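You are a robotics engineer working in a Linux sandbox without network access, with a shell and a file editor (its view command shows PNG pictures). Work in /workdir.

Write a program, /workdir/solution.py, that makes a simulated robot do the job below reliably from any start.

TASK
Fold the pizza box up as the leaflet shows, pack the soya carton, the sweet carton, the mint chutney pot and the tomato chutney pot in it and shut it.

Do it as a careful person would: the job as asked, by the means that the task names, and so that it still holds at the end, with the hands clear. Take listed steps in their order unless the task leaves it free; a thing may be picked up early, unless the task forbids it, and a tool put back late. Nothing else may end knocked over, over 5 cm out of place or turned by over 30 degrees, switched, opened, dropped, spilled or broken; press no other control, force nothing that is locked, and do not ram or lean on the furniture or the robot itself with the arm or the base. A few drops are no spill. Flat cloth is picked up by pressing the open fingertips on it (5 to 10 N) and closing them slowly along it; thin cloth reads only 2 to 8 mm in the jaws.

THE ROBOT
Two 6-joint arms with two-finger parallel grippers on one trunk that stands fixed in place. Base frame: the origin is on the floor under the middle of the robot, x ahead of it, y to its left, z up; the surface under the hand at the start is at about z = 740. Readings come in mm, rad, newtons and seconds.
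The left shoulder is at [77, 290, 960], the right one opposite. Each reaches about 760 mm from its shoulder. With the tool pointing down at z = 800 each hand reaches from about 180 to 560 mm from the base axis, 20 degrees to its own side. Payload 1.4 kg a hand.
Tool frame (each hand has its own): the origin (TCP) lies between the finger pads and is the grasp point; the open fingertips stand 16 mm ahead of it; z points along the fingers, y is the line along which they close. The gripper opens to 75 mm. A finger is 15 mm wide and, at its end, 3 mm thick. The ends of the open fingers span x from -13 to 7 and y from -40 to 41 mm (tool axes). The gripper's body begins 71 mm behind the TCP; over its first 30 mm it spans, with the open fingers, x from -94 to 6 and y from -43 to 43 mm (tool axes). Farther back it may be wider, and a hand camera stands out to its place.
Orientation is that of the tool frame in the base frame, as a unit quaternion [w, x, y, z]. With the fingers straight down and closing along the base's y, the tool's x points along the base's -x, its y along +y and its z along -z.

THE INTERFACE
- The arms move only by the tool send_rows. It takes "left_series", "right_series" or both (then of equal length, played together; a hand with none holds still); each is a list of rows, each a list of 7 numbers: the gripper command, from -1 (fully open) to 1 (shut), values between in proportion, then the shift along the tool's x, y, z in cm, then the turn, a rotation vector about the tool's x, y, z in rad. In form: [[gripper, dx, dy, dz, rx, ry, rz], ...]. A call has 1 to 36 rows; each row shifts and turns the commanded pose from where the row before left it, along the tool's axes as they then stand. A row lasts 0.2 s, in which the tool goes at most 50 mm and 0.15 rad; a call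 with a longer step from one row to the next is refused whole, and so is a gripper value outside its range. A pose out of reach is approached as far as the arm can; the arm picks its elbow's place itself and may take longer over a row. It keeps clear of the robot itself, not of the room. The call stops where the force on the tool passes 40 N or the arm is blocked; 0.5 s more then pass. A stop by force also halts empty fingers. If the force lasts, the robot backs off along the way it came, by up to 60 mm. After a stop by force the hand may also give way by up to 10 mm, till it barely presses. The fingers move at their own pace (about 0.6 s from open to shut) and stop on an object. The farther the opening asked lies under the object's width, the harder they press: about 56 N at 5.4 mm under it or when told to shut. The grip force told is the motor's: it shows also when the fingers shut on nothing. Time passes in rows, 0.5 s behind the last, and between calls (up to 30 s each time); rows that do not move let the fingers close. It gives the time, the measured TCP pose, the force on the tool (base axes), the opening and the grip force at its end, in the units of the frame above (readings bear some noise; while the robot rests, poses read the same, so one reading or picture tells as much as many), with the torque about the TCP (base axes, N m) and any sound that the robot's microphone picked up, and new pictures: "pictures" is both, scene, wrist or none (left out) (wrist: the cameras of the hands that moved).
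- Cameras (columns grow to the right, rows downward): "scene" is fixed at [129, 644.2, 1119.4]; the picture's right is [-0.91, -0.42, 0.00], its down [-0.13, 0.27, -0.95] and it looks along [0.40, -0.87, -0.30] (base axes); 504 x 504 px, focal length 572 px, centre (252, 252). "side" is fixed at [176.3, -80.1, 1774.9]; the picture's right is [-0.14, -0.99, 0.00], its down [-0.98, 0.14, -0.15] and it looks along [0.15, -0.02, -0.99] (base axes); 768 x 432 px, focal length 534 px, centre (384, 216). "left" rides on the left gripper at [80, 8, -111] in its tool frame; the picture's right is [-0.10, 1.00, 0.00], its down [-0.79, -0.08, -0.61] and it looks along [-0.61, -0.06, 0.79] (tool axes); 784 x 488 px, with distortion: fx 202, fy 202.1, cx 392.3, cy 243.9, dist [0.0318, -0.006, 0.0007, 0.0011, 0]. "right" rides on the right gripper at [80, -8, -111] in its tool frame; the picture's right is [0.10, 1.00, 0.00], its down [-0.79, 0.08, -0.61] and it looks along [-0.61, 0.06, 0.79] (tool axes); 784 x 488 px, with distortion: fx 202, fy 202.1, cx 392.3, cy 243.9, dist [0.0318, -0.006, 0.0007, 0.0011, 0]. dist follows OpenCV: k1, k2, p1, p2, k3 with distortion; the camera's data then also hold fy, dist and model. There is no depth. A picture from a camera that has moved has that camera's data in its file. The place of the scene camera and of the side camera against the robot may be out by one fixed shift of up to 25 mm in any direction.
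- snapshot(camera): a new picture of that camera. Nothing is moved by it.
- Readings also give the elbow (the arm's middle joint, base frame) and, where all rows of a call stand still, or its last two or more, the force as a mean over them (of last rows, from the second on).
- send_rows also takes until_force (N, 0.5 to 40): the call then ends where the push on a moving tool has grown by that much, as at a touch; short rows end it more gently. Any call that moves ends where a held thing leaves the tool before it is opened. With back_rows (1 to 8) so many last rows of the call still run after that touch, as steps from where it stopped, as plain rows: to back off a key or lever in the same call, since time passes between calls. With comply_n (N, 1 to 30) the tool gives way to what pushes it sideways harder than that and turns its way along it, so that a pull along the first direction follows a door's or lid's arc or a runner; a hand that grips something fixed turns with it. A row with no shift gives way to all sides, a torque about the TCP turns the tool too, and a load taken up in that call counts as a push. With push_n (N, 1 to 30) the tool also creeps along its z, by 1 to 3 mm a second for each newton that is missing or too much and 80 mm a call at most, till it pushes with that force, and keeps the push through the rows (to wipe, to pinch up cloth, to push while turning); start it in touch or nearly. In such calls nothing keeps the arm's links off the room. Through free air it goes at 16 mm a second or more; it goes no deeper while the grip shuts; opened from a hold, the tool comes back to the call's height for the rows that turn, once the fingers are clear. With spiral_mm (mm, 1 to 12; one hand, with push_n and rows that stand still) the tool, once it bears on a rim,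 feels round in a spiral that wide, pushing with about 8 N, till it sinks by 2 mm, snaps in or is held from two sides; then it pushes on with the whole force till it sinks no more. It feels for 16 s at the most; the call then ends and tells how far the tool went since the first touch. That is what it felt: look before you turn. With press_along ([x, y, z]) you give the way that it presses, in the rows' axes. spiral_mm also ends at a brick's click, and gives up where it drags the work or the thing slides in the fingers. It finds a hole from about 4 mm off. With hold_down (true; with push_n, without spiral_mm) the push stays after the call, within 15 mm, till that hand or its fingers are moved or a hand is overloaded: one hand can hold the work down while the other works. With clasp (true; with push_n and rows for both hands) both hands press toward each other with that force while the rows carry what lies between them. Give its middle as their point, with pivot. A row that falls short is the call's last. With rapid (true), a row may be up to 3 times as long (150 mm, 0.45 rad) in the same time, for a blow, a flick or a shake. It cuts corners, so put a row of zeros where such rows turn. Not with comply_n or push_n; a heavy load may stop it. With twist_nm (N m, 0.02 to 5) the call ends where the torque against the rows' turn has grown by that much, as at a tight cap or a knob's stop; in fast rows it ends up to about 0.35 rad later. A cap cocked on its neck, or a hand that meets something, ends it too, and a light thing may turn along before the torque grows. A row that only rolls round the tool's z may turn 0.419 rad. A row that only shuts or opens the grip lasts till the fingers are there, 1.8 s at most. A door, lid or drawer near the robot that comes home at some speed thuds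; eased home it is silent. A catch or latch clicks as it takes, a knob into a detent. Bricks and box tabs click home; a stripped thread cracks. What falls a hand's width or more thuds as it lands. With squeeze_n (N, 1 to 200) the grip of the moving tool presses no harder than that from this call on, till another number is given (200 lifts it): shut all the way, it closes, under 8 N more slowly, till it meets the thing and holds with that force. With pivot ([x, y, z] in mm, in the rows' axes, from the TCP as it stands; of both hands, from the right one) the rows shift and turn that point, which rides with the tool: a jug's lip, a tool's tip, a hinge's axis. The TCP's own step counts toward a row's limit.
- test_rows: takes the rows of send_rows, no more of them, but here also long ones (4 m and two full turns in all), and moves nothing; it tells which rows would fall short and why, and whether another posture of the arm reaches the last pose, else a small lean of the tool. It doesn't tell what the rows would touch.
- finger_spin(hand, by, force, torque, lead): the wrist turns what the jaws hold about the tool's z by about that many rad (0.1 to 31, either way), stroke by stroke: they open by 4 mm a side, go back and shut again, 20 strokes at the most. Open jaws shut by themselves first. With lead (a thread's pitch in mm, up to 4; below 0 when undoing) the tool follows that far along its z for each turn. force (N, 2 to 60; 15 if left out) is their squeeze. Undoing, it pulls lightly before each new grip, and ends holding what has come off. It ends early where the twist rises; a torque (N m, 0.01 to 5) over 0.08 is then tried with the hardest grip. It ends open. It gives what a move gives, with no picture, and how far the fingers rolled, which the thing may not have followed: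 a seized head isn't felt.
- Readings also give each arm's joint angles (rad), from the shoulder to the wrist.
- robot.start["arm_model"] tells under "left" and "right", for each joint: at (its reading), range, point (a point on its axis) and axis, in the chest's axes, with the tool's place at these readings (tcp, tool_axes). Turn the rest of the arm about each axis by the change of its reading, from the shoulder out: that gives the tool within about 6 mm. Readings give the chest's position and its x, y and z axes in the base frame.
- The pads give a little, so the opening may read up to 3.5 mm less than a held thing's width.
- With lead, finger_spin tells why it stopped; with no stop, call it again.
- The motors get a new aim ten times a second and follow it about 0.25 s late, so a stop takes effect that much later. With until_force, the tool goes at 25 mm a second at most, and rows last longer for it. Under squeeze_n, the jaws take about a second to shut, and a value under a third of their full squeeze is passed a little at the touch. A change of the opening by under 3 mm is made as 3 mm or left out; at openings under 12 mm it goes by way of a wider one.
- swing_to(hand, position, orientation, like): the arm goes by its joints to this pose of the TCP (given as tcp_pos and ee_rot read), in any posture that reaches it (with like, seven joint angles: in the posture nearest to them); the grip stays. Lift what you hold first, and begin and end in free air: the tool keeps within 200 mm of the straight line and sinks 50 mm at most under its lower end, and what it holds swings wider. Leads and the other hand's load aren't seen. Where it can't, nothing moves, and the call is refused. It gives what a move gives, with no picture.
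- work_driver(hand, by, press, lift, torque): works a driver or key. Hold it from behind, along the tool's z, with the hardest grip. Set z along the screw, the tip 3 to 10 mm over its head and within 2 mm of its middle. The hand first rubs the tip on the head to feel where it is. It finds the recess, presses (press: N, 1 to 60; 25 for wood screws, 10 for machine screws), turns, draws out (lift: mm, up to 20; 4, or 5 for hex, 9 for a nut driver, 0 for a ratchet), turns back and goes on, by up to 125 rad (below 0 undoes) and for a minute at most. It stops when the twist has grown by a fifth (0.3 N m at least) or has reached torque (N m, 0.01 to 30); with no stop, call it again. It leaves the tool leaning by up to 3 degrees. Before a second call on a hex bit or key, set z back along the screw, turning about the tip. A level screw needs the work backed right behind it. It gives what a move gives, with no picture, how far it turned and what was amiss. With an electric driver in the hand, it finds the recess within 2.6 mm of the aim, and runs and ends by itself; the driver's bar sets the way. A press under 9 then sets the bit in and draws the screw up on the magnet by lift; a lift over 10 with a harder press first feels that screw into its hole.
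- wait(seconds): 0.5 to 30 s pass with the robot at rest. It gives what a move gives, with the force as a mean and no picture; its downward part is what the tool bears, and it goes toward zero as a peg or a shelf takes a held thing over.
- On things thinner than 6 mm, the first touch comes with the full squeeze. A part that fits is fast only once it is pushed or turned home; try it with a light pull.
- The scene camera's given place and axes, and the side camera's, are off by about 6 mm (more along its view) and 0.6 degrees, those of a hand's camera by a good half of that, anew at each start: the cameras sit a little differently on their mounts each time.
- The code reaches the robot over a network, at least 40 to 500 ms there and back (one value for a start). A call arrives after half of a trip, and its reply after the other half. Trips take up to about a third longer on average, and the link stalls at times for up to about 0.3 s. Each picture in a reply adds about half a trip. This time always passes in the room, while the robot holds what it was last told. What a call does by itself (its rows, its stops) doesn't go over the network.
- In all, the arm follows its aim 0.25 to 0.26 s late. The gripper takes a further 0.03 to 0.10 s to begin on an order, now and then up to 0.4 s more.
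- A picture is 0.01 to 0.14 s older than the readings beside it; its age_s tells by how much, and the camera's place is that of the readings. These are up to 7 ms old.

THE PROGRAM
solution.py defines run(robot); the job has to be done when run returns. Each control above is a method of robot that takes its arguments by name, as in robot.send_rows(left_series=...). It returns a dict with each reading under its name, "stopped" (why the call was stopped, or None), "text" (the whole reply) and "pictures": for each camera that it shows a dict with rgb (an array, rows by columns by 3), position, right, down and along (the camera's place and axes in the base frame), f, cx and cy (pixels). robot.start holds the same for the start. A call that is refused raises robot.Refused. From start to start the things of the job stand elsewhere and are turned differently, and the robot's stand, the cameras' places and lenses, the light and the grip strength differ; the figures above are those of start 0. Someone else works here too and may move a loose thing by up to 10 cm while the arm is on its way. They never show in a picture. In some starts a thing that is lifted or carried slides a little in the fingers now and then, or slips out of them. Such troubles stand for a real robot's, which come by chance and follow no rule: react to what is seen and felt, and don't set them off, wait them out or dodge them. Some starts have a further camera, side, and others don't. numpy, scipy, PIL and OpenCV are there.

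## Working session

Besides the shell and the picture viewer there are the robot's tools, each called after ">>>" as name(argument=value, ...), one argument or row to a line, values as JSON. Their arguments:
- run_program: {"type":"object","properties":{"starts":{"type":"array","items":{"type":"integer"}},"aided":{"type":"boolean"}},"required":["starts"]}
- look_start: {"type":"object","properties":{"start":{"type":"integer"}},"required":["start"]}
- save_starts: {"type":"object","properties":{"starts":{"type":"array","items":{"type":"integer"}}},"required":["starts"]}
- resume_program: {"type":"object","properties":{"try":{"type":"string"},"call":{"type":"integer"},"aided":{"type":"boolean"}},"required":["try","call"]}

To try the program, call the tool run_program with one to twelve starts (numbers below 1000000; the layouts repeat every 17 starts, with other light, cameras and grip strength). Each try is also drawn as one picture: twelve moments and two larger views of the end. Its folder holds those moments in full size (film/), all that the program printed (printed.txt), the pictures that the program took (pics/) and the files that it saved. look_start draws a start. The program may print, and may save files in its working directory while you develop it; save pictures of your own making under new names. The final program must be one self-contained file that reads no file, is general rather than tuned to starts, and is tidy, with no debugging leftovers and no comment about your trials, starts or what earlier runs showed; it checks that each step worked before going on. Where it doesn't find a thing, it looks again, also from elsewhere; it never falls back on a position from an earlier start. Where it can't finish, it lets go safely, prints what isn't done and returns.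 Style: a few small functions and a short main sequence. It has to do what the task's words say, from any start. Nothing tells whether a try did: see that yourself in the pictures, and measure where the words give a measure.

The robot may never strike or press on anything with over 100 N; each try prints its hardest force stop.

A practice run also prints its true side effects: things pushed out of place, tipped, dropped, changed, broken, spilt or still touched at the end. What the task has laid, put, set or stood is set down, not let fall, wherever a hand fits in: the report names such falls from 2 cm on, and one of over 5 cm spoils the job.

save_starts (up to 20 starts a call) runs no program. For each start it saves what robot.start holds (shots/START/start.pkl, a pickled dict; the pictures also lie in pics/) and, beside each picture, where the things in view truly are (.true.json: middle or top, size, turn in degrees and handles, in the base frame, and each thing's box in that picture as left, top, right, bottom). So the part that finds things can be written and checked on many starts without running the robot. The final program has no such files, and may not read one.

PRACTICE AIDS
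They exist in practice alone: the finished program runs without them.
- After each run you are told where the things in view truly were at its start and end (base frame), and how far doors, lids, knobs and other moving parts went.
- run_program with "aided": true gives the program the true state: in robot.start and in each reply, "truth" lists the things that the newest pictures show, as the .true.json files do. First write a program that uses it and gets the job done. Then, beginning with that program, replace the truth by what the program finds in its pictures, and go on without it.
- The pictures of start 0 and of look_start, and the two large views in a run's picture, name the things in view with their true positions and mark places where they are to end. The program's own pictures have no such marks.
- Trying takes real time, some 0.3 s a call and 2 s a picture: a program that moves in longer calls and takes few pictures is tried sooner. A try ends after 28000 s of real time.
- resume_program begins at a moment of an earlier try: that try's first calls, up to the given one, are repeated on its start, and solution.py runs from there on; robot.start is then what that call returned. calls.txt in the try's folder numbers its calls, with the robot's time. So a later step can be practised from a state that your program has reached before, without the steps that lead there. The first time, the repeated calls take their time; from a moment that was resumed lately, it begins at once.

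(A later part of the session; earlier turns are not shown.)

>>> run_program(
  starts=[17,24,21,22],
  aided=true,
)

```text
start 17: the program ran to its end; ended at 1137 s after 601 calls; force stops 0; side effects: none; picture: runs/099_start17/film.png
truly, at the start (base frame, mm): pizza box middle [365.0, -182.0, 741.0], turned -157.0 degrees; soya carton middle [414.0, 111.0, 764.0], turned -84.0 degrees; pizza box inside top [366.0, -183.0, 743.0], turned -157.0 degrees; sweet carton middle [493.0, 119.0, 760.0], turned -84.0 degrees; mint chutney pot middle [262.0, 96.0, 763.0], turned -84.0 degrees; tomato chutney pot middle [337.0, 103.0, 763.0], turned -84.0 degrees; pizza box front wall middle [320.0, -74.0, 741.0], turned to -0.0 degrees (shut 90.0, open 0.0); pizza box wall top middle [309.0, -48.0, 741.0], turned to 0.0 degrees (shut 90.0, open 0.0); pizza box right front ear middle [217.0, -116.0, 742.0], turned to 0.0 degrees (shut 90.0, open 0.0); pizza box right side middle [262.0, -225.0, 741.0], turned to 0.0 degrees (shut 90.0, open 0.0); pizza box inner wall middle [299.0, -22.0, 741.0], turned to 0.0 degrees (shut 90.0, open 0.0); snack board middle [377.0, 107.0, 744.0], turned -84.0 degrees; pizza box left front ear middle [423.0, -30.0, 742.0], turned to -0.0 degrees (shut 90.0, open 0.0); pizza box left side middle [468.0, -139.0, 742.0], turned to -0.0 degrees (shut 90.0, open 0.0); pizza box back wall middle [410.0, -289.0, 742.0], turned to 0.3 degrees (shut 90.0, open 0.0); pizza box right back ear middle [307.0, -332.0, 742.0], turned to 0.0 degrees (shut 90.0, open 0.0)
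truly, at the end (base frame, mm): pizza box middle [359.0, -93.0, 741.0], turned -174.0 degrees; soya carton middle [402.0, -113.0, 759.0], turned -84.0 degrees; pizza box inside top [360.0, -95.0, 743.0], turned -174.0 degrees; sweet carton middle [332.0, -143.0, 755.0], turned 6.0 degrees; mint chutney pot middle [346.0, -58.0, 758.0], turned 10.0 degrees; tomato chutney pot middle [311.0, -95.0, 758.0], turned -139.0 degrees; pizza box lid middle [360.0, -100.0, 792.0], turned to 92.4 degrees (shut 90.0, open 0.0); pizza box wall top middle [351.0, -5.0, 791.0], turned to 91.0 degrees (shut 90.0, open 0.0); pizza box right lid wing middle [277.0, -105.0, 772.0], turned to 87.9 degrees (shut 90.0, open 0.0); pizza box right side middle [273.0, -101.0, 767.0], turned to 89.5 degrees (shut 90.0, open 0.0); pizza box right front ear middle [294.0, -11.0, 767.0], turned to 89.6 degrees (shut 90.0, open 0.0); pizza box lid flap middle [352.0, -13.0, 771.0], turned to 87.3 degrees (shut 90.0, open 0.0); pizza box inner wall middle [351.0, -9.0, 767.0], turned to 88.2 degrees (shut 90.0, open 0.0); pizza box front wall middle [351.0, -2.0, 767.0], turned to 89.4 degrees (shut 90.0, open 0.0); pizza box right back ear middle [310.0, -187.0, 767.0], turned to 89.4 degrees (shut 90.0, open 0.0); pizza box left front ear middle [408.0, 0.0, 767.0], turned to 89.6 degrees (shut 90.0, open 0.0)
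truly, parts that move: pizza box front wall turns from 90 (shut) to 0 (open) degrees: -0 at the start, -0 to 90.8 on the way, 89.4 at the end; pizza box wall top turns from 90 (shut) to 0 (open) degrees: 0 at the start, 0 to 98.5 on the way, 91 at the end; pizza box right front ear turns from 90 (shut) to 0 (open) degrees: 0 at the start, -3 to 155.4 on the way, 89.6 at the end; pizza box right side turns from 90 (shut) to 0 (open) degrees: 0 at the start, 0 to 136.1 on the way, 89.5 at the end; pizza box inner wall turns from 90 (shut) to 0 (open) degrees: 0 at the start, 0 to 110.4 on the way, 88.2 at the end; pizza box left front ear turns from 90 (shut) to 0 (open) degrees: -0 at the start, -16.3 to 166.5 on the way, 89.6 at the end; pizza box left side turns from 90 (shut) to 0 (open) degrees: -0 at the start, -0 to 142.2 on the way, 89.5 at the end; pizza box back wall turns from 90 (shut) to 0 (open) degrees: 0.3 at the start, -0.1 to 87.4 on the way, 87.4 at the end

start 24: the program ran to its end; ended at 1628 s after 880 calls; force stops 0; side effects: soya pack was dropped, not set down; picture: runs/099_start24/film.png
truly, at the start (base frame, mm): pizza box middle [480.0, -217.0, 741.0], turned 163.0 degrees; soya carton middle [484.0, 93.0, 764.0], turned -85.0 degrees; pizza box inside top [479.0, -219.0, 743.0], turned 163.0 degrees; sweet carton middle [563.0, 100.0, 760.0], turned -85.0 degrees; mint chutney pot middle [332.0, 79.0, 763.0], turned -85.0 degrees; tomato chutney pot middle [406.0, 85.0, 763.0], turned -85.0 degrees; pizza box right side middle [373.0, -185.0, 741.0], turned to 0.0 degrees (shut 90.0, open 0.0); snack board middle [446.0, 89.0, 744.0], turned -85.0 degrees; pizza box right front ear middle [407.0, -72.0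, 741.0], turned to -0.0 degrees (shut 90.0, open 0.0); pizza box right back ear middle [339.0, -296.0, 741.0], turned to 0.0 degrees (shut 90.0, open 0.0); pizza box front wall middle [513.0, -105.0, 741.0], turned to -0.0 degrees (shut 90.0, open 0.0); pizza box back wall middle [446.0, -329.0, 741.0], turned to -0.0 degrees (shut 90.0, open 0.0); pizza box wall top middle [522.0, -78.0, 741.0], turned to -0.0 degrees (shut 90.0, open 0.0); pizza box right lid wing middle [315.0, -409.0, 741.0], turned to 0.0 degrees (shut 90.0, open 0.0); pizza box inner wall middle [530.0, -51.0, 741.0], turned to 0.0 degrees (shut 90.0, open 0.0); pizza box lid middle [414.0, -436.0, 741.0], turned to 0.0 degrees (shut 90.0, open 0.0)
truly, at the end (base frame, mm): pizza box middle [207.0, -151.0, 741.0], turned -169.0 degrees; soya carton middle [240.0, -205.0, 769.0], turned -3.0 degrees; pizza box inside top [207.0, -153.0, 743.0], turned -169.0 degrees; sweet carton middle [202.0, -240.0, 755.0], turned -4.0 degrees; mint chutney pot middle [331.0, 80.0, 763.0], turned -85.0 degrees; tomato chutney pot middle [406.0, 87.0, 763.0], turned -85.0 degrees; pizza box wall top middle [190.0, -64.0, 792.0], turned to 89.4 degrees (shut 90.0, open 0.0); pizza box inner wall middle [191.0, -68.0, 767.0], turned to 89.8 degrees (shut 90.0, open 0.0); pizza box front wall middle [189.0, -61.0, 767.0], turned to 89.4 degrees (shut 90.0, open 0.0); pizza box left front ear middle [246.0, -54.0, 766.0], turned to 89.6 degrees (shut 90.0, open 0.0); pizza box left side middle [292.0, -135.0, 767.0], turned to 90.7 degrees (shut 90.0, open 0.0); pizza box right side middle [122.0, -168.0, 767.0], turned to 89.1 degrees (shut 90.0, open 0.0); pizza box lid flap middle [268.0, -464.0, 762.0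], turned to 78.1 degrees (shut 90.0, open 0.0); pizza box left back ear middle [283.0, -233.0, 766.0], turned to 77.6 degrees (shut 90.0, open 0.0); pizza box right lid wing middle [163.0, -396.0, 760.0], turned to 67.0 degrees (shut 90.0, open 0.0); pizza box left lid wing middle [333.0, -363.0, 762.0], turned to 86.8 degrees (shut 90.0, open 0.0)
truly, parts that move: pizza box right side turns from 90 (shut) to 0 (open) degrees: 0 at the start, 0 to 140.6 on the way, 89.1 at the end; pizza box right front ear turns from 90 (shut) to 0 (open) degrees: -0 at the start, -12.3 to 160 on the way, 89.6 at the end; pizza box right back ear turns from 90 (shut) to 0 (open) degrees: 0 at the start, -12.3 to 156.5 on the way, 66.5 at the end; pizza box front wall turns from 90 (shut) to 0 (open) degrees: -0 at the start, -0 to 90.9 on the way, 89.4 at the end; pizza box back wall turns from 90 (shut) to 0 (open) degrees: -0 at the start, -3.8 to 24.7 on the way, 1.1 at the end; pizza box wall top turns from 90 (shut) to 0 (open) degrees: -0 at the start, -0 to 98.5 on the way, 89.4 at the end; pizza box right lid wing turns from 90 (shut) to 0 (open) degrees: 0 at the start, 0 to 164.8 on the way, 67 at the end; pizza box inner wall turns from 90 (shut) to 0 (open) degrees: 0 at the start, 0 to 108.7 on the way, 89.8 at the end

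start 21: the program ran to its end; ended at 1354 s after 620 calls; force stops 0; side effects: none; picture: runs/099_start21/film.png
truly, at the start (base frame, mm): pizza box middle [415.0, -174.0, 741.0], turned -176.0 degrees; soya carton middle [332.0, 220.0, 764.0], turned 2.0 degrees; pizza box inside top [415.0, -176.0, 743.0], turned -176.0 degrees; sweet carton middle [329.0, 299.0, 760.0], turned 2.0 degrees; mint chutney pot middle [339.0, 67.0, 763.0], turned 2.0 degrees; tomato chutney pot middle [336.0, 142.0, 763.0], turned 2.0 degrees; pizza box right side middle [304.0, -181.0, 741.0], turned to 0.0 degrees (shut 90.0, open 0.0); pizza box right front ear middle [296.0, -64.0, 741.0], turned to -0.0 degrees (shut 90.0, open 0.0); snack board middle [334.0, 182.0, 744.0], turned 2.0 degrees; pizza box front wall middle [407.0, -57.0, 741.0], turned to -0.0 degrees (shut 90.0, open 0.0); pizza box wall top middle [405.0, -29.0, 741.0], turned to -0.0 degrees (shut 90.0, open 0.0); pizza box inner wall middle [404.0, -1.0, 741.0], turned to 0.0 degrees (shut 90.0, open 0.0); pizza box right back ear middle [312.0, -297.0, 741.0], turned to 0.0 degrees (shut 90.0, open 0.0); pizza box back wall middle [423.0, -290.0, 741.0], turned to -0.0 degrees (shut 90.0, open 0.0); pizza box left side middle [527.0, -166.0, 741.0], turned to 0.0 degrees (shut 90.0, open 0.0); pizza box left front ear middle [519.0, -49.0, 741.0], turned to -0.0 degrees (shut 90.0, open 0.0)
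truly, at the end (base frame, mm): pizza box middle [368.0, -107.0, 741.0], turned -177.0 degrees; soya carton middle [403.0, -135.0, 759.0], turned -88.0 degrees; pizza box inside top [368.0, -109.0, 743.0], turned -177.0 degrees; sweet carton middle [334.0, -156.0, 755.0], turned 3.0 degrees; mint chutney pot middle [361.0, -71.0, 761.0], turned 92.0 degrees; tomato chutney pot middle [320.0, -107.0, 758.0], turned -22.0 degrees; pizza box lid middle [368.0, -112.0, 789.0], turned to 91.1 degrees (shut 90.0, open 0.0); pizza box wall top middle [364.0, -19.0, 792.0], turned to 89.1 degrees (shut 90.0, open 0.0); pizza box right lid wing middle [286.0, -113.0, 770.0], turned to 87.9 degrees (shut 90.0, open 0.0); pizza box right side middle [281.0, -112.0, 767.0], turned to 89.3 degrees (shut 90.0, open 0.0); pizza box right front ear middle [306.0, -22.0, 767.0], turned to 89.6 degrees (shut 90.0, open 0.0); pizza box lid flap middle [364.0, -26.0, 766.0], turned to 89.3 degrees (shut 90.0, open 0.0); pizza box inner wall middle [364.0, -23.0, 767.0], turned to 90.1 degrees (shut 90.0, open 0.0); pizza box front wall middle [364.0, -16.0, 767.0], turned to 89.4 degrees (shut 90.0, open 0.0); pizza box right back ear middle [314.0, -198.0, 767.0], turned to 90.0 degrees (shut 90.0, open 0.0); pizza box left front ear middle [421.0, -16.0, 767.0], turned to 89.6 degrees (shut 90.0, open 0.0)
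truly, parts that move: pizza box right side turns from 90 (shut) to 0 (open) degrees: 0 at the start, 0 to 137.9 on the way, 89.3 at the end; pizza box right front ear turns from 90 (shut) to 0 (open) degrees: -0 at the start, -6.7 to 154.8 on the way, 89.6 at the end; pizza box front wall turns from 90 (shut) to 0 (open) degrees: -0 at the start, -0 to 90.8 on the way, 89.4 at the end; pizza box wall top turns from 90 (shut) to 0 (open) degrees: -0 at the start, -0 to 98 on the way, 89.1 at the end; pizza box inner wall turns from 90 (shut) to 0 (open) degrees: 0 at the start, 0 to 109 on the way, 90.1 at the end; pizza box right back ear turns from 90 (shut) to 0 (open) degrees: 0 at the start, -6.6 to 156.6 on the way, 90 at the end; pizza box back wall turns from 90 (shut) to 0 (open) degrees: -0 at the start, -0.6 to 90.5 on the way, 90.5 at the end; pizza box left side turns from 90 (shut) to 0 (open) degrees: 0 at the start, 0 to 139.6 on the way, 89.5 at the end

start 22: the program ran to its end; ended at 1203 s after 566 calls; force stops 0; side effects: none; picture: runs/099_start22/film.png
truly, at the start (base frame, mm): pizza box middle [357.0, -130.0, 741.0], turned 171.0 degrees; soya carton middle [405.0, 201.0, 764.0], turned -118.0 degrees; pizza box inside top [357.0, -131.0, 743.0], turned 171.0 degrees; sweet carton middle [475.0, 165.0, 760.0], turned -118.0 degrees; mint chutney pot middle [269.0, 272.0, 763.0], turned -118.0 degrees; tomato chutney pot middle [335.0, 237.0, 763.0], turned -118.0 degrees; snack board middle [371.0, 219.0, 744.0], turned -118.0 degrees; pizza box right side middle [247.0, -112.0, 741.0], turned to 0.0 degrees (shut 90.0, open 0.0); pizza box right front ear middle [265.0, 4.0, 741.0], turned to -0.0 degrees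 (shut 90.0, open 0.0); pizza box front wall middle [375.0, -14.0, 741.0], turned to -0.0 degrees (shut 90.0, open 0.0); pizza box wall top middle [379.0, 14.0, 741.0], turned to -0.0 degrees (shut 90.0, open 0.0); pizza box inner wall middle [384.0, 42.0, 741.0], turned to 0.0 degrees (shut 90.0, open 0.0); pizza box right back ear middle [229.0, -227.0, 741.0], turned to 0.0 degrees (shut 90.0, open 0.0); pizza box back wall middle [339.0, -245.0, 741.0], turned to -0.0 degrees (shut 90.0, open 0.0); pizza box left side middle [467.0, -147.0, 741.0], turned to 0.0 degrees (shut 90.0, open 0.0); pizza box left front ear middle [485.0, -31.0, 741.0], turned to -0.0 degrees (shut 90.0, open 0.0)
truly, at the end (base frame, mm): pizza box middle [375.0, -89.0, 741.0], turned -175.0 degrees; soya carton middle [420.0, -112.0, 759.0], turned 95.0 degrees; pizza box inside top [375.0, -91.0, 743.0], turned -175.0 degrees; sweet carton middle [346.0, -139.0, 755.0], turned -175.0 degrees; mint chutney pot middle [362.0, -54.0, 758.0], turned -113.0 degrees; tomato chutney pot middle [331.0, -88.0, 758.0], turned 73.0 degrees; pizza box lid middle [376.0, -94.0, 789.0], turned to 91.4 degrees (shut 90.0, open 0.0); pizza box wall top middle [367.0, -1.0, 792.0], turned to 89.4 degrees (shut 90.0, open 0.0); pizza box right lid wing middle [293.0, -99.0, 770.0], turned to 87.9 degrees (shut 90.0, open 0.0); pizza box right side middle [289.0, -98.0, 767.0], turned to 89.3 degrees (shut 90.0, open 0.0); pizza box right front ear middle [309.0, -7.0, 767.0], turned to 89.6 degrees (shut 90.0, open 0.0); pizza box lid flap middle [367.0, -8.0, 767.0], turned to 88.8 degrees (shut 90.0, open 0.0); pizza box inner wall middle [367.0, -5.0, 767.0], turned to 89.8 degrees (shut 90.0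, open 0.0); pizza box front wall middle [366.0, 2.0, 767.0], turned to 89.4 degrees (shut 90.0, open 0.0); pizza box left front ear middle [424.0, 4.0, 767.0], turned to 89.6 degrees (shut 90.0, open 0.0); pizza box right back ear middle [325.0, -183.0, 767.0], turned to 89.6 degrees (shut 90.0, open 0.0)
truly, parts that move: pizza box right side turns from 90 (shut) to 0 (open) degrees: 0 at the start, 0 to 139.1 on the way, 89.3 at the end; pizza box right front ear turns from 90 (shut) to 0 (open) degrees: -0 at the start, -9.1 to 156.6 on the way, 89.6 at the end; pizza box front wall turns from 90 (shut) to 0 (open) degrees: -0 at the start, -0 to 90.9 on the way, 89.4 at the end; pizza box wall top turns from 90 (shut) to 0 (open) degrees: -0 at the start, -0 to 98.4 on the way, 89.4 at the end; pizza box inner wall turns from 90 (shut) to 0 (open) degrees: 0 at the start, 0 to 108.7 on the way, 89.8 at the end; pizza box right back ear turns from 90 (shut) to 0 (open) degrees: 0 at the start, -9.1 to 158 on the way, 89.6 at the end; pizza box back wall turns from 90 (shut) to 0 (open) degrees: -0 at the start, -1.7 to 90 on the way, 90 at the end; pizza box left side turns from 90 (shut) to 0 (open) degrees: 0 at the start, 0 to 140.9 on the way, 89.4 at the end
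```

```bash
cd /workdir; ./brief 98
```

```text
098_*: 
grep: runs/098_*/printed.txt: No such file or directory
```

```bash
cd /workdir && ls && ls src dev tmp | head -120 && wc -l src/*.py && ./brief 99
```

```text
brief
build
dev
lg
mk
pics
pr
prs
runs
shots
sm
solution.py
src
start0
tmp
dev:
all.py
coll.py
e1.py
e2.py
e3.py
e4.py
e5.py
fit0.py
h.py
harness.py
kin.py
lib0.py
tail.py
vis.py
x.py
x1.py
x2.py
x3.py
x4.py
x5.py
x6.py

src:
a_base.py
b_box.py
c_vision.py
d_world.py
e_arm.py
f_survey.py
g_fold.py
h_two.py
i_items.py
j_pack.py
j_towel.py
k_main.py

tmp:
a.png
a.py
b.png
b.py
c.py
c1.py
cal.pkl
cal1.py
cal2.py
catch.py
clean.py
cps.pkl
crop.py
d.py
dry.py
dry_more.py
e.py
e1.py
ed.py
f.py
flex.pkl
ft.py
g.py
geo.py
h.py
h_keep.py
it1.py
it2.py
it3.py
last.py
lay.py
left.npz
lg.py
lib.py
log.pkl
m0.png
m1.png
mont.py
mont2.py
mont3.py
q.py
r.py
r1.py
r2.py
r3.py
r4.py
r5.py
r6.py
reach.py
reach2.py
replay.py
right.npz
s.py
set1.py
set2.py
set4.py
show.py
snkA.pkl
src_ctx10
src_ctx11
src_ctx12
src_ctx8
src_ctx9
t1.py
t2.py
t3.py
t4.py
t5.py
t6.py
t7.py
tabs.py
top.py
top2.py
try1.py
tw.py
v1.py
  120 src/a_base.py
  110 src/b_box.py
  107 src/c_vision.py
  191 src/d_world.py
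  262 src/e_arm.py
  160 src/f_survey.py
  119 src/g_fold.py
  202 src/h_two.py
   97 src/i_items.py
  165 src/j_pack.py
   56 src/j_towel.py
  206 src/k_main.py
 1795 total
099_start17: 48=0|50=1|136 MISHAP the right hand fell short side+=57|173=2|257=3|297=4|354=5|465=6|496=7|577=8|579 shut? [254, 0] 0.051 93.3 88.2 |601 shut? [381, 381] 0.049 88.6 90.2 back=87 be+=89 be-=89|601=9|
099_start21: 39=0|41=1|124 MISHAP the right hand fell short side+=58 box(399,-197,0,183,0)|162=2|255=3|300=4|357=5|471=6|499=7|596=8|598 shut? [241, 0] 0.080 97.2 83.3 |620 shut? [371, 374] 0.031 90.3 88.8 be+=90 back=90 side-=90|620=9|
099_start22: 46=0|48=1|120=2|214=3|253=4|305=5|412=6|437=7|543=8|545 shut? [223, 0] 0.045 95.5 84.9 |566 shut? [287, 295] 0.024 90.0 89.0 be+=90 back=90 side-=89|566=9|
099_start24: 37=0|39=1|134=2|226=3|269=4|330=5|466=6|488=7|736 MISHAP the soya carton could not be packed |With the soya carton: the box is out of sight.|With the soya carton: the box is out of sight.| ## 856 left hand out of reach, approached as far as the arm can : row 2 (row 2: the arm w|857 MISHAP the left hand fell short be+=67|866 MISHAP the left hand cannot reach [ 239. -188. 838.] |873 MISHAP the left hand cannot reach [ 239. -188. 838.] |880 MISHAP the left hand cannot reach [ 239. -188. 838.] |EXC Stuck('the left hand cannot reach [ 239. -188. 838.]') ['experiment:1895', 'persist:17|
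```

```bash
cd /workdir && S=start24 W=150 ./sm 99 6 | head -120
```

```text
099_start24
466 ==6 t890|474 wing 2|476 let go|479 wing 2 w+=85|480 up lid=1|481 lifted 2 lid=9|488 L back:22 lid:2 wing+:86 wing-:80 lid=-1|488 ==7 t942|489 L|489 measure soya None 0.14 T(484,93,780,95 t0)|490 measure soya [492 75 775 93] 0.89 T(484,93,780,95 t0)|497 grasp 51 10|499 measure soya [408 -127 834 95] 0.62 T(407,-111,836,97 t0) back=24|499 over slid [-0 2 -5] 51|514 down [-0 0 -1]|517 L|517 measure soya [409 -128 771 95] 0.95 T(405,-112,775,97 t0)|517 measure sweet None 0.01 T(563,100,772,95 t0)|518 measure sweet [565 81 773 93] 0.86 T(563,100,772,95 t0)|529 grasp 41 7| ## stopped 531 row 10 (left hand): the held thing left the tool; the commanded pose is now the|With the sweet carton: stopped in row 10 (left hand): the held thing left the tool; the commanded pose is now the measured one.|534 L|534 measure soya [409 -127 771 95] 0.95 T(405,-112,775,97 t0)|534 measure sweet None 0.00 T(466,7,775,130 t8)|535 measure sweet [452 -33 758 141] 0.76 T(466,7,775,130 t8)|536 measure sweet [474 -7 764 124] 0.74 T(466,7,775,130 t8)|537 measure sweet [473 -13 760 128] 0.64 T(466,7,775,130 t8)|548 grasp 41 12 s-=92 @345,-104,192|550 measure sweet None 0.33 T(334,-142,830,6 t9) back=22|550 over slid [0 0 0] 41|551 L|552 measure sweet None 0.35 T(328,-153,841,11 t9)|552 over slid [0 0 0] 41|569 down [2 -0 0]|572 L|572 measure soya [410 -130 771 99] 0.95 T(407,-115,775,102 t0)|573 measure soya [407 -130 772 100] 0.93 T(407,-115,775,102 t0)|584 grasp 54 10 @343,-104,192|586 measure soya [389 -121 826 100] 0.69 T(389,-112,828,102 t2) s-=89 box(327,-100,47,192,4)|586 over slid [-1 8 -5] 54|601 down [0 -1 1] @330,-118,192|604 L|604 measure soya [396 -144 771 100] 0.95 T(393,-129,775,102 t0)|605 measure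 soya [393 -144 773 99] 0.92 T(393,-129,775,102 t0)|613 grasp 54 10 s-=90|615 measure soya [382 -134 831 100] 0.56 T(383,-125,833,102 t2) s-=89 box(322,-114,50,192,5)|615 over slid [-1 10 -7] 54|616 L be+=81 be-=85 box(293,-116,180,280,31)|617 measure soya None 0.44 T(363,-137,830,95 t5) box(303,-116,47,184,7)|617 over slid [0 0 0] 54|633 L s-=90 @329,-115,191|633 measure soya [395 -141 771 100] 0.95 T(392,-126,775,101 t0)|634 measure soya [391 -141 772 99] 0.93 T(392,-126,775,101 t0)|644 grasp 54 11 @326,-116,192|646 measure soya [379 -146 832 100] 0.86 T(379,-129,834,102 t1) s-=89 box(316,-118,56,192,2)|646 over slid [0 -4 -0] 54|647 L box(297,-108,187,281,32)|648 measure soya [364 -146 833 93] 0.83 T(364,-129,836,95 t1) box(303,-110,58,185,2)|648 over slid [0 -5 -0] 54|669 L @325,-116,192|669 measure soya [391 -143 771 100] 0.95 T(388,-127,775,102 t0)|670 measure soya [388 -142 773 100] 0.92 T(388,-127,775,102 t0)|681 grasp 54 11 s-=90 @322,-117,192|683 measure soya [373 -142 832 101] 0.82 T(372,-125,836,102 t1) s-=89 box(310,-113,57,192,2)|683 over slid [0 -1 -4] 54|684 L box(290,-110,186,282,31)|685 measure soya [357 -135 829 93] 0.53 T(358,-129,835,95 t6) box(297,-109,55,185,6)|685 over slid [-0 12 -3] 54|701 down [0 -3 3] s-=90 box(298,-130,6,184,3)|704 L @298,-130,184|704 measure soya [361 -164 771 92] 0.94 T(359,-149,775,94 t0)|705 measure soya [357 -163 774 92] 0.89 T(359,-149,775,94 t0)|716 grasp 54 11|718 measure soya [343 -166 837 92] 0.86 T(344,-151,837,94 t1) s-=89 box(284,-132,60,184,2)|718 over slid [0 -4 -1] 54|719 L box(266,-119,185,274,32)|720 measure soya None 0.39 T(328,-149,843,87 t13) box(271,-118,61,176,13)|720 over slid [0 0 0] 54|734 down [2 -1 2] s-=90 @271,-128,176|736 MISHAP the soya carton could not be packed|741 L lid=-2|743 L|743 measure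 soya [330 -169 771 84] 0.93 T(328,-155,775,86 t0)|744 measure soya [326 -168 774 84] 0.88 T(328,-155,775,86 t0)|749 grasp 54 6 @268,-128,176|751 measure soya None 0.40 T(319,-147,840,87 t12) s-=89 box(261,-117,59,177,12)|751 over slid [0 0 0] 54|752 blind box(245,-108,198,265,44)|753 blind box(264,-122,181,265,45)|754 blind box(250,55,154,221,25)|With the soya carton: the box is out of sight.|759 L back=22 lid=-1 s-=90 @269,-125,175|759 measure soya [328 -169 771 83] 0.94 T(326,-155,775,85 t0)|760 measure soya [324 -168 774 83] 0.88 T(326,-155,775,85 t0)|768 grasp 54 6 @265,-126,176|770 measure soya None 0.39 T(315,-153,846,88 t13) back=23 box(258,-121,64,177,13)|770 over slid [0 0 0] 54|771 blind s-=89 box(238,-104,195,263,49)|772 blind box(256,-117,176,264,49)|773 blind box(253,54,156,221,30)|With the soya carton: the box is out of sight.|778 L be+=82 back=7 s-=90 @263,-132,175|778 measure soya [321 -175 771 83] 0.93 T(319,-162,775,85 t0)|779 measure soya [317 -174 773 82] 0.88 T(319,-162,775,85 t0)|789 grasp 54 11 @260,-132,175|791 measure soya None 0.00 T(314,-156,857,86 t22) back=16 s-=89 box(259,-120,67,174,23)|791 over slid [0 0 0] 54|792 L be+=76 back=14 be-=81 box(232,-115,205,263,55)|793 measure soya None 0.01 T(316,-199,851,85 t27) back=16 box(260,-164,67,174,27)|793 over slid [0 0 0] 53|810 down [4 0 1] be+=78 back=6 be-=80 s-=90 @268,-169,174|813 L lid=-2 @265,-169,175|813 measure soya [321 -212 772 83] 0.92 T(321,-198,775,85 t0)|814 measure soya [317 -211 774 83] 0.84 T(321,-198,775,85 t0)|823 grasp 53 12 @263,-169,175|825 measure soya None 0.38 T(314,-187,835,86 t6) back=-4 s-=89 box(258,-157,50,176,7)|825 over slid [0 0 0] 53|826 L be-=77 box(260,-144,102,181,37)|827 measure soya None 0.07 T(228,-189,795,168 t90) be+=70 back=3 @257,-147,182|827 over slid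 [0 0 0] 0|843 down [-1 0 -0] back=1 s-=90 @245,-147,183|846 L w+=67 @207,-151,191|846 measure soya None 0.44 T(189,-196,795,176 t90)|847 measure soya None 0.37 T(189,-196,795,176 t90)|850 measure soya None 0.36 T(189,-196,795,176 t90)| ## 856 left hand out of reach, approached as far as the arm can : row 2 (row 2: the arm would meet the robot's body; short by 15 mm and 0.052 rad)|857 MISHAP the left hand fell short be+=67|862 L|864 L|864 measure soya None 0.31 T(240,-205,795,177 t90)|865 measure soya None 0.35 T(240,-205,795,177 t90)|866 MISHAP the left hand cannot reach [239 -188 838]|871 L|873 L|873 measure soya None 0.31 T(240,-205,795,177 t90)|873 MISHAP the left hand cannot reach [239 -188 838]|878 L|880 L|880 measure soya None 0.31 T(240,-205,795,177 t90)|880 MISHAP the left hand cannot reach [239 -188 838]|EXC Stuck('the left hand cannot reach [239 -188 838]') ['experiment:1895', 'persist:1778', 'pack_snacks:1725', 'pack_snack:1522', 'approach:1435', 'pi|880 end t=1627|
```

```bash
cd /workdir && cat src/j_pack.py src/k_main.py src/j_towel.py
```

```text
# ---------------------------------------------------------------- packing

SNACK_VIEWS = [((350, 170, 950), (170, 12, 170)), ((430, 120, 900), (110, 20, 130)), ((420, 330, 930), (215, 15, 200)),
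               ((270, 230, 920), (165, 0, 0)), ((360, -10, 900), (150, 20, 130))]
SQUEEZE = 10.0


def search_snacks(arm, snacks):
    """Looks over the table till all these snacks have been seen, and notes where they are."""
    missing = list(snacks)
    for point, way in SNACK_VIEWS:
        picture = arm.picture(tip_at(point, down(*way), OPEN))
        for snack in list(missing):
            found = spot(snack, picture, arm.world.camera(picture), vec(400, 170, TABLE + BOARD + snack.size[2]), 360)
            D('search', snack.name[:5], found, '%.2f' % SCORE[0], quiet=True)  #dev
            if found is not None:
                arm.job.snacks[snack] = found
                missing.remove(snack)
        if not missing:
            return
    raise Stuck(f'the {missing[0].name} was not found')


def measure(arm, snack, picture, around, radius):
    """The middle of a snack's top and its heading in a near picture, or None."""
    camera = arm.world.camera(picture)
    found = spot(snack, picture, camera, around[:3], radius)
    found = found if found is None else fit_top(snack, picture, camera, found)
    D('measure', snack.name[:5], found, '%.2f' % SCORE[0], true_item(snack))  #dev
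    return found


def holding(snack, top, yaw, lean, jaws=None):
    """The aim of a hand at this heading and lean that has the middle of a snack's top at a point."""
    return tip_at(top[:3] - 18 * EZ, down(yaw, lean, yaw), jaws)


def berth(world, snack):
    """Where the middle of a snack's top is to lie in the box, and the heading of the hand that sets it down."""
    x, y, yaw = snack.place
    return world.origin + world.axes @ vec(x, y, 2 * HALF_CARD + snack.size[2]), world.state[2] + yaw


def choose_hold(arm, snack):
    """The heading and lean of the hand with which it best reaches both a snack and its berth."""
    top, (goal, goal_yaw) = arm.job.snacks[snack], berth(arm.world, snack)

    def merit(hold):
        aims = holding(snack, top, *hold), holding(snack, goal, goal_yaw, hold[1])
        there, here = (arm.ease(aim, aim.shifted(65 * EZ)) for aim in aims)
        return min(there, here, 0.2) + 0.01 * there - 0.001 * abs(hold[1] - 18)

    yaws = np.arange(0, 360, 30) if snack.round else top[3] + vec(0, 180)
    return max(((yaw, lean) for yaw in yaws for lean in range(-6, 35, 4)), key=merit)


def approach(arm, snack):
    """Brings the open hand over a snack, wherever that now lies, and tells the hold to take it with.

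    Where glare hides it from near by, the place at which it was just seen from afar has to do.
    """
    snacks, just_seen = arm.job.snacks, False
    for _ in range(5):
        yaw, lean = choose_hold(arm, snack)
        picture = arm.picture(holding(snack, snacks[snack], yaw, lean, OPEN).shifted(60 * EZ), height=TABLE + 110, squeeze_n=200)
        before, found = snacks[snack], measure(arm, snack, picture, snacks[snack], 120)
        if found is None and just_seen:
            return yaw, lean
        just_seen = found is None
        if just_seen:
            search_snacks(arm, [snack])
            continue
        snacks[snack], turn = found, 0 if snack.round else wrap(2 * (found[3] - yaw)) / 2
        if np.linalg.norm(found[:2] - before[:2]) < 18 and abs(turn) < 12:
            return yaw + turn, lean
    raise Stuck(f'the {snack.name} was not found')


def holds(arm, snack):
    return arm.grip > 2 and abs(arm.width - snack.size[1] + 2) < 7


def pick(arm, snack, yaw, lean):
    """Takes a snack and lifts it over the height of the walls; gives the aim at which it was taken."""
    top = arm.job.snacks[snack].copy()
    top[2] = np.clip(top[2] + 3 - snack.size[2], TABLE + 2, TABLE + BOARD) + snack.size[2]
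    aim = holding(snack, top, yaw, lean)
    for height, tolerance in ((28, 2), (0, 1.5)):
        arm.move(aim.shifted(height * EZ)._replace(jaws=snack.size[1] + 20), step=12, free=True)
        arm.settle(aim.shifted(height * EZ), tolerance)
    arm.work_jaws(0, SQUEEZE)
    D('grasp', arm.width, arm.grip)  #dev
    if holds(arm, snack):
        arm.move(aim.shifted(58 * EZ), step=15, free=True)
    return aim


def lower(arm, aim):
    """Brings a held snack down to an aim; where it lands on something on the way, it is lifted again. Tells whether it got there."""
    for height, tolerance in ((60, 2), (36, 1.5), (18, 2), (0, 2)):
        arm.move(aim.shifted(height * EZ), step=12, free=height > 0)
        arm.settle(aim.shifted(height * EZ), tolerance)
        if arm.pose()[0][2] - aim.p[2] - height > 6:
            arm.move(aim.shifted(64 * EZ), step=12, free=True)
            return False
    D('down', arm.pose()[0] - aim.p)  #dev
    return True


def release(arm, snack):
    arm.work_jaws(snack.size[1] + 7)
    arm.move(Aim(*arm.pose()).shifted(60 * EZ), step=12, free=True)


def put(arm, snack, lean):
    """Carries a snack over its berth, sees how it sits in the jaws, and sets it down there; tells whether it did."""
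    world = arm.world
    for again in (False, True):
        if again:
            look(arm, jaws=None)
        goal, yaw = berth(world, snack)
        picture = arm.picture(holding(snack, goal, yaw, lean).shifted(64 * EZ), height=0, step=25)
        p, R = arm.pose()
        held = p + R @ TIP + 18 * EZ
        found = measure(arm, snack, picture, held, 25)
        slid = NO_FORCE if found is None else np.clip(R @ ((found[:3] - held) @ R * (1, 0, 1)), (-20, -20, -8), (20, 20, 2))
        D('over', 'slid', slid, arm.width)  #dev
        if (again or world.has_stayed(picture)) and lower(arm, holding(snack, goal, yaw, lean).shifted(-slid)):
            arm.job.snacks[snack] = vec(*goal, yaw)
            return True
    return False


def fits(world, snack, top):
    """Whether a snack with its top here stands on the box's floor, clear of where the wings and the flap come down."""
    x, y, z = ((snack.outline(4) @ rz(-top[3]) + top[:3] - world.origin) @ world.axes).T
    return np.abs(x).max() < 80 and y.min() > -68 and y.max() < 88 and z[0] < snack.size[2] + 18


def is_packed(arm, snack, picture):
    """Whether a snack is seen to stand well in the box; one that was set down there but doesn't show is looked at from near by."""
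    snacks, found = arm.job.snacks, measure(arm, snack, picture, berth(arm.world, snack)[0], 60)
    if found is not None:
        snacks[snack] = found
    elif fits(arm.world, snack, snacks[snack]):
        approach(arm, snack)
    return fits(arm.world, snack, snacks[snack])


def pack_snack(arm, snack):
    """Takes a snack to the box. One that can't be set down there goes back to where it stood, so that it is never let fall."""
    yaw, lean = approach(arm, snack)
    taken_at = pick(arm, snack, yaw, lean)
    try:
        if holds(arm, snack) and put(arm, snack, lean):
            return release(arm, snack)
    except Stuck as mishap:
        print(f'With the {snack.name}: {mishap}.')
    if not holds(arm, snack):
        return arm.withdraw(min(OPEN, arm.width + 25), TABLE + 100)
    arm.travel(taken_at.shifted(60 * EZ), height=TABLE + 100)
    arm.move(taken_at, step=12)
    release(arm, snack)


# ---------------------------------------------------------------- the steps

def room(job):
    """The y up to which the table is free of the snacks and their board."""
    return min(top[1] for top in job.snacks.values()) - 72


def find_things(job):
    for arm in sorted((job.left, job.right), key=lambda arm: -SIDE[arm.hand] * arm.pose()[0][1]):
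        arm.swing(arm.home)
    search_snacks(job.left, SNACKS)
    job.left.park()
    if room(job) < -70:
        raise Stuck('the board stands where the box has to be folded')
    survey(job.right, np.arange(96, 265, 6.0) - job.world.state[2])
    if job.towel is None:
        job.towel = find_towel(job.right, beside_blank(job.world))
    place_box(job.right, vec(392, -205 if room(job) < 80 else -180, 184), 16)
    places = {'right': survey(job.right, np.arange(-8, 9, 4.0))}
    job.right.park()
    places['left'] = survey(job.left, np.arange(-8, 9, 4.0))
    job.world.join_arms(places)
    D('joined', job.world.state[:3])  #dev
    search_snacks(job.left, SNACKS)
    job.left.park()


def return_towel(job):
    """A towel that lay on the blank's edge has come along with it; it goes back to where it was."""
    if job.towel is None:
        return
    for first in (True, False, False):
        found = find_towel(job.right, (job.towel + beside_blank(job.world)) / 2 if first else job.towel)
        if found is None or np.linalg.norm(found - job.towel) < (35 if first else 28):
            break
        pin(job.left, 20, 10, down(-60, 42, -60))
        move_towel(job.right, found, job.towel)
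        unpin(job.left)
    job.left.park()


def raise_sides(job):
    look(job.right)
    for side in ('side-', 'side+'):
        bend(job.left, job.right, side, vec(392, np.clip(room(job) - 225, -205, -180), 184))
    job.left.park()


def turn_ears(job):
    for holder, pusher, end, name in ((job.left, job.right, 1, 'back'), (job.right, job.left, -1, 'front')):
        ears = {side: name + mark for side, mark in ((-1, ' ear-'), (1, ' ear+')) if job.world.angle(name + mark) < 45}
        if not ears:
            continue
        place_box(job.right, vec(372, np.clip(room(job) - 205, -195, -170), 187), 14)
        job.right.park()
        for side, ear in ears.items():
            job.world.expect(ear, 20, 25)
            turn_ear(holder, pusher, side, end)
            job.world.expect(ear, 65, 26)
        job.left.park()
        look(job.right, overhead(job.right, 0, 40 * end, 230, -90 * end))
        if min(map(job.world.angle, ears.values())) < 45:
            raise Stuck(f'a {name} ear does not stay turned in')


def raise_front(job):
    if job.world.angle('front') < 25:
        place_box(job.right, ROLLING_PLACE - np.clip(60 - room(job), 0, 48) * EY)
        for crease, angle, doubt in (('front', 35, 15), ('top', 10, 5), ('inner', 10, 5)):
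            job.world.expect(crease, angle, doubt)
        lift_front(job.right, job.left)
        job.left.park()
        look(job.right)
    if job.world.angle('front') < 25:
        raise Stuck('the front wall does not rise')


def double_front(job):
    place_box(job.right, ROLLING_PLACE)
    hold = pinch_side(job.right, 1, -1, 91)
    job.right.move(hold._replace(force=-20 * EZ))
    roll_front(job.left)
    if not pinch_roll(job.left):
        raise Stuck('the front wall does not roll over')
    for crease in ('front', 'top', 'inner', 'front ear+', 'front ear-', 'side+', 'side-'):
        job.world.expect(crease, 89.6, 0.5)
    job.right.follow(hold)
    job.right.withdraw(45, TABLE + 100)
    job.right.park()


def lock_front(job):
    if job.world.angle('front') < 75:
        double_front(job)
    elif not job.clicks:
        come_down(job.left, (60, -88.2, 25), down(0, 5), 45)
        if not pinch_roll(job.left):
            raise Stuck('the front wall is not in the jaws')
    if not job.clicks:
        pull_box(job.left, PACKING_PLACE + 3 * EZ)
        press_tabs(job.left)
        job.left.park()
    if not job.clicks:
        raise Stuck('the tabs do not click home')
    look(job.right)


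def crease_lid(job):
    place_box(job.right, PACKING_PLACE, 16)
    for crease in ('wing-', 'wing+', 'flap'):
        bend(job.left, job.right, crease, PACKING_PLACE)
    job.left.park()


def raise_back(job):
    if job.world.angle('back') < 15:
        place_box(job.right, PACKING_PLACE)
        job.right.park()
        job.world.expect('back', 30, 13)
        job.world.expect('lid', 3, 4)
        lift_lid(job.left, job.right)
        job.right.park()
        look(job.left)
    if job.world.angle('back') < 15:
        raise Stuck('the back wall does not rise')


def pack_snacks(job):
    for _ in range(8):
        picture = look(job.left)
        snack = next((snack for snack in SNACKS if not is_packed(job.left, snack, picture)), None)
        if snack is None:
            return
        pack_snack(job.left, snack)
    raise Stuck(f'the {snack.name} could not be packed')


def is_shut(arm):
    """Whether the box's outline, seen aslant, is that of a shut box."""
    picture, shut = arm.picture(arm.job.aim((165, -30, 290), down(0, 22), OPEN, on=CAMERA)), deepcopy(arm.world)
    for crease in ('back', 'lid', 'flap', 'back ear+', 'back ear-'):
        shut.expect(crease, 90, 5)
    found = shut.locate(picture, 100)
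    blurred = blurred_outline(picture, shut.camera_at_box(picture, shut.state), shut.angles).mean()
    D('shut?', SCORE, '%.3f' % blurred, shut.angle('back'), shut.angle('lid'))  #dev
    return found and blurred < 0.1 and shut.angle('back') + shut.angle('lid') > 170


def shut_lid(job):
    job.world.expect('back', 45, 15)
    job.world.expect('lid', 30, 16)
    tuck_lid(job.left, job.right)
    job.left.park()
    job.right.park()
    if not is_shut(job.right):
        raise Stuck('the lid does not stay shut')


STEPS = (('find the blank and the snacks', find_things), ('put the towel back', return_towel),
         ('raise the sides', raise_sides), ('turn the ears in', turn_ears),
         ('raise the front wall', raise_front), ('roll and lock the front wall', lock_front),
         ("crease the lid's wings and flap", crease_lid), ('raise the back wall', raise_back),
         ('pack the snacks', pack_snacks), ('shut the lid', shut_lid))
ATTEMPTS = 5


def clear_hands(job):
    """Both hands let go of the box and go home; one that is stopped on its way tries again after the other."""
    for arm in (job.left, job.right) * 2:
        if np.linalg.norm(arm.pose()[0] - arm.home.p) > 30:
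            try:
                arm.withdraw(min(OPEN, arm.width + 25), TABLE + 110)
                arm.park()
                arm.swing(arm.home)
            except Stuck as mishap:
                print(f'On its way home, {mishap}.')


def persist(job, step):
    """Does a step; after a mishap it clears the hands, looks at the box again and goes on from what it sees."""
    for attempt in range(1, ATTEMPTS + 1):
        try:
            if attempt > 1 and step is not find_things:
                arm = job.left if job.world.angle('back') > 10 else job.right
                look(arm)
                arm.park()
            return step(job)
        except Stuck as mishap:
            D('MISHAP', mishap); cp('m%d' % SPY.n)  #dev
            if attempt == ATTEMPTS:
                raise
            clear_hands(job)


def run(robot):
    job = Job(robot)
    for done, (_, step) in enumerate(STEPS):
        try:
            persist(job, step)
        except Stuck as mishap:
            print(f'Stopped, because {mishap}. Not done: ' + '; '.join(what for what, _ in STEPS[done:]) + '.')
            break
    clear_hands(job)



# ---------------------------------------------------------------- the towel

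def beside_blank(world):
    return world.origin + world.axes @ vec(-180, 250, 20)


def reaching(arm, point, lean, jaws):
    """The aim of a hand that points away from its shoulder, with its fingertips at a point."""
    inward = heading(links(arm.hand)[0][1] - point)
    return tip_at(point, down(inward, lean, inward), jaws)


def towel_middle(picture, camera, around):
    """The middle of the biggest patch of red checks near a point; None if there is none."""
    grid = table_grid(-300, 300, -300, 300, 3, 0) + around
    red = (colour_share(colours_at(picture, project(picture, camera, grid)), (-8, 24)) > 0.15).astype(np.uint8)
    _, _, patches, middles = cv2.connectedComponentsWithStats(cv2.morphologyEx(red, cv2.MORPH_CLOSE, np.ones((15, 15))))
    area, column, row = max(zip(patches[1:, cv2.CC_STAT_AREA], *middles[1:].T), default=(0, 0, 0))
    SCORE[0] = area  #dev
    return grid[round(row), round(column)] if area > 600 else None


def find_towel(arm, around):
    """Looks out toward a point for the towel."""
    shoulder = links(arm.hand)[0][1]
    far = min(np.linalg.norm((around - shoulder)[:2]) - 50, 545)
    picture = arm.picture(reaching(arm, shoulder + rz(heading(around - shoulder)) @ vec(far, 0, -60), np.interp(far, (400, 545), (14, 32)), OPEN))
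    found = towel_middle(picture, arm.world.camera(picture), around)
    D('towel', found, SCORE[0], SPY.T.get('towel', {}).get('centre'))  #dev
    return found


def move_towel(arm, start, goal, by=()):
    """Takes the crumpled towel a little before its middle, draws it by some points and lays it with its middle at a goal."""
    def hold(middle, height, jaws=None):
        point = middle + back * inward + height * EZ
        return reaching(arm, point, np.interp(np.linalg.norm((point - shoulder)[:2]), (470, 600), (25, 44)), jaws)

    shoulder = links(arm.hand)[0][1]
    inward = rz(heading(shoulder - goal)) @ EX
    for back in range(25, 70, 5):
        if arm.margin(hold(goal, 70)) > 0.06:
            break
    arm.travel(hold(start, 80, OPEN), squeeze_n=200)
    arm.move(hold(start, -6), step=12)
    arm.work_jaws(0, 40)
    D('towel grip', arm.width, back)  #dev
    for aim in [hold(point, 10) for point in by]:
        arm.follow(aim, step=10)
        D('pull', arm.point(), arm.pose()[0] - aim.p, vec(*arm.job.reply['right_force']), arm.width, SPY.T['towel']['centre'])  #dev
    arm.follow(hold(goal, 45), hold(goal, 0), step=15)
    D('towel there', arm.width)  #dev
    arm.work_jaws(OPEN)
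    arm.move(hold(goal, 85).shifted(50 * inward), step=15, free=True)
```

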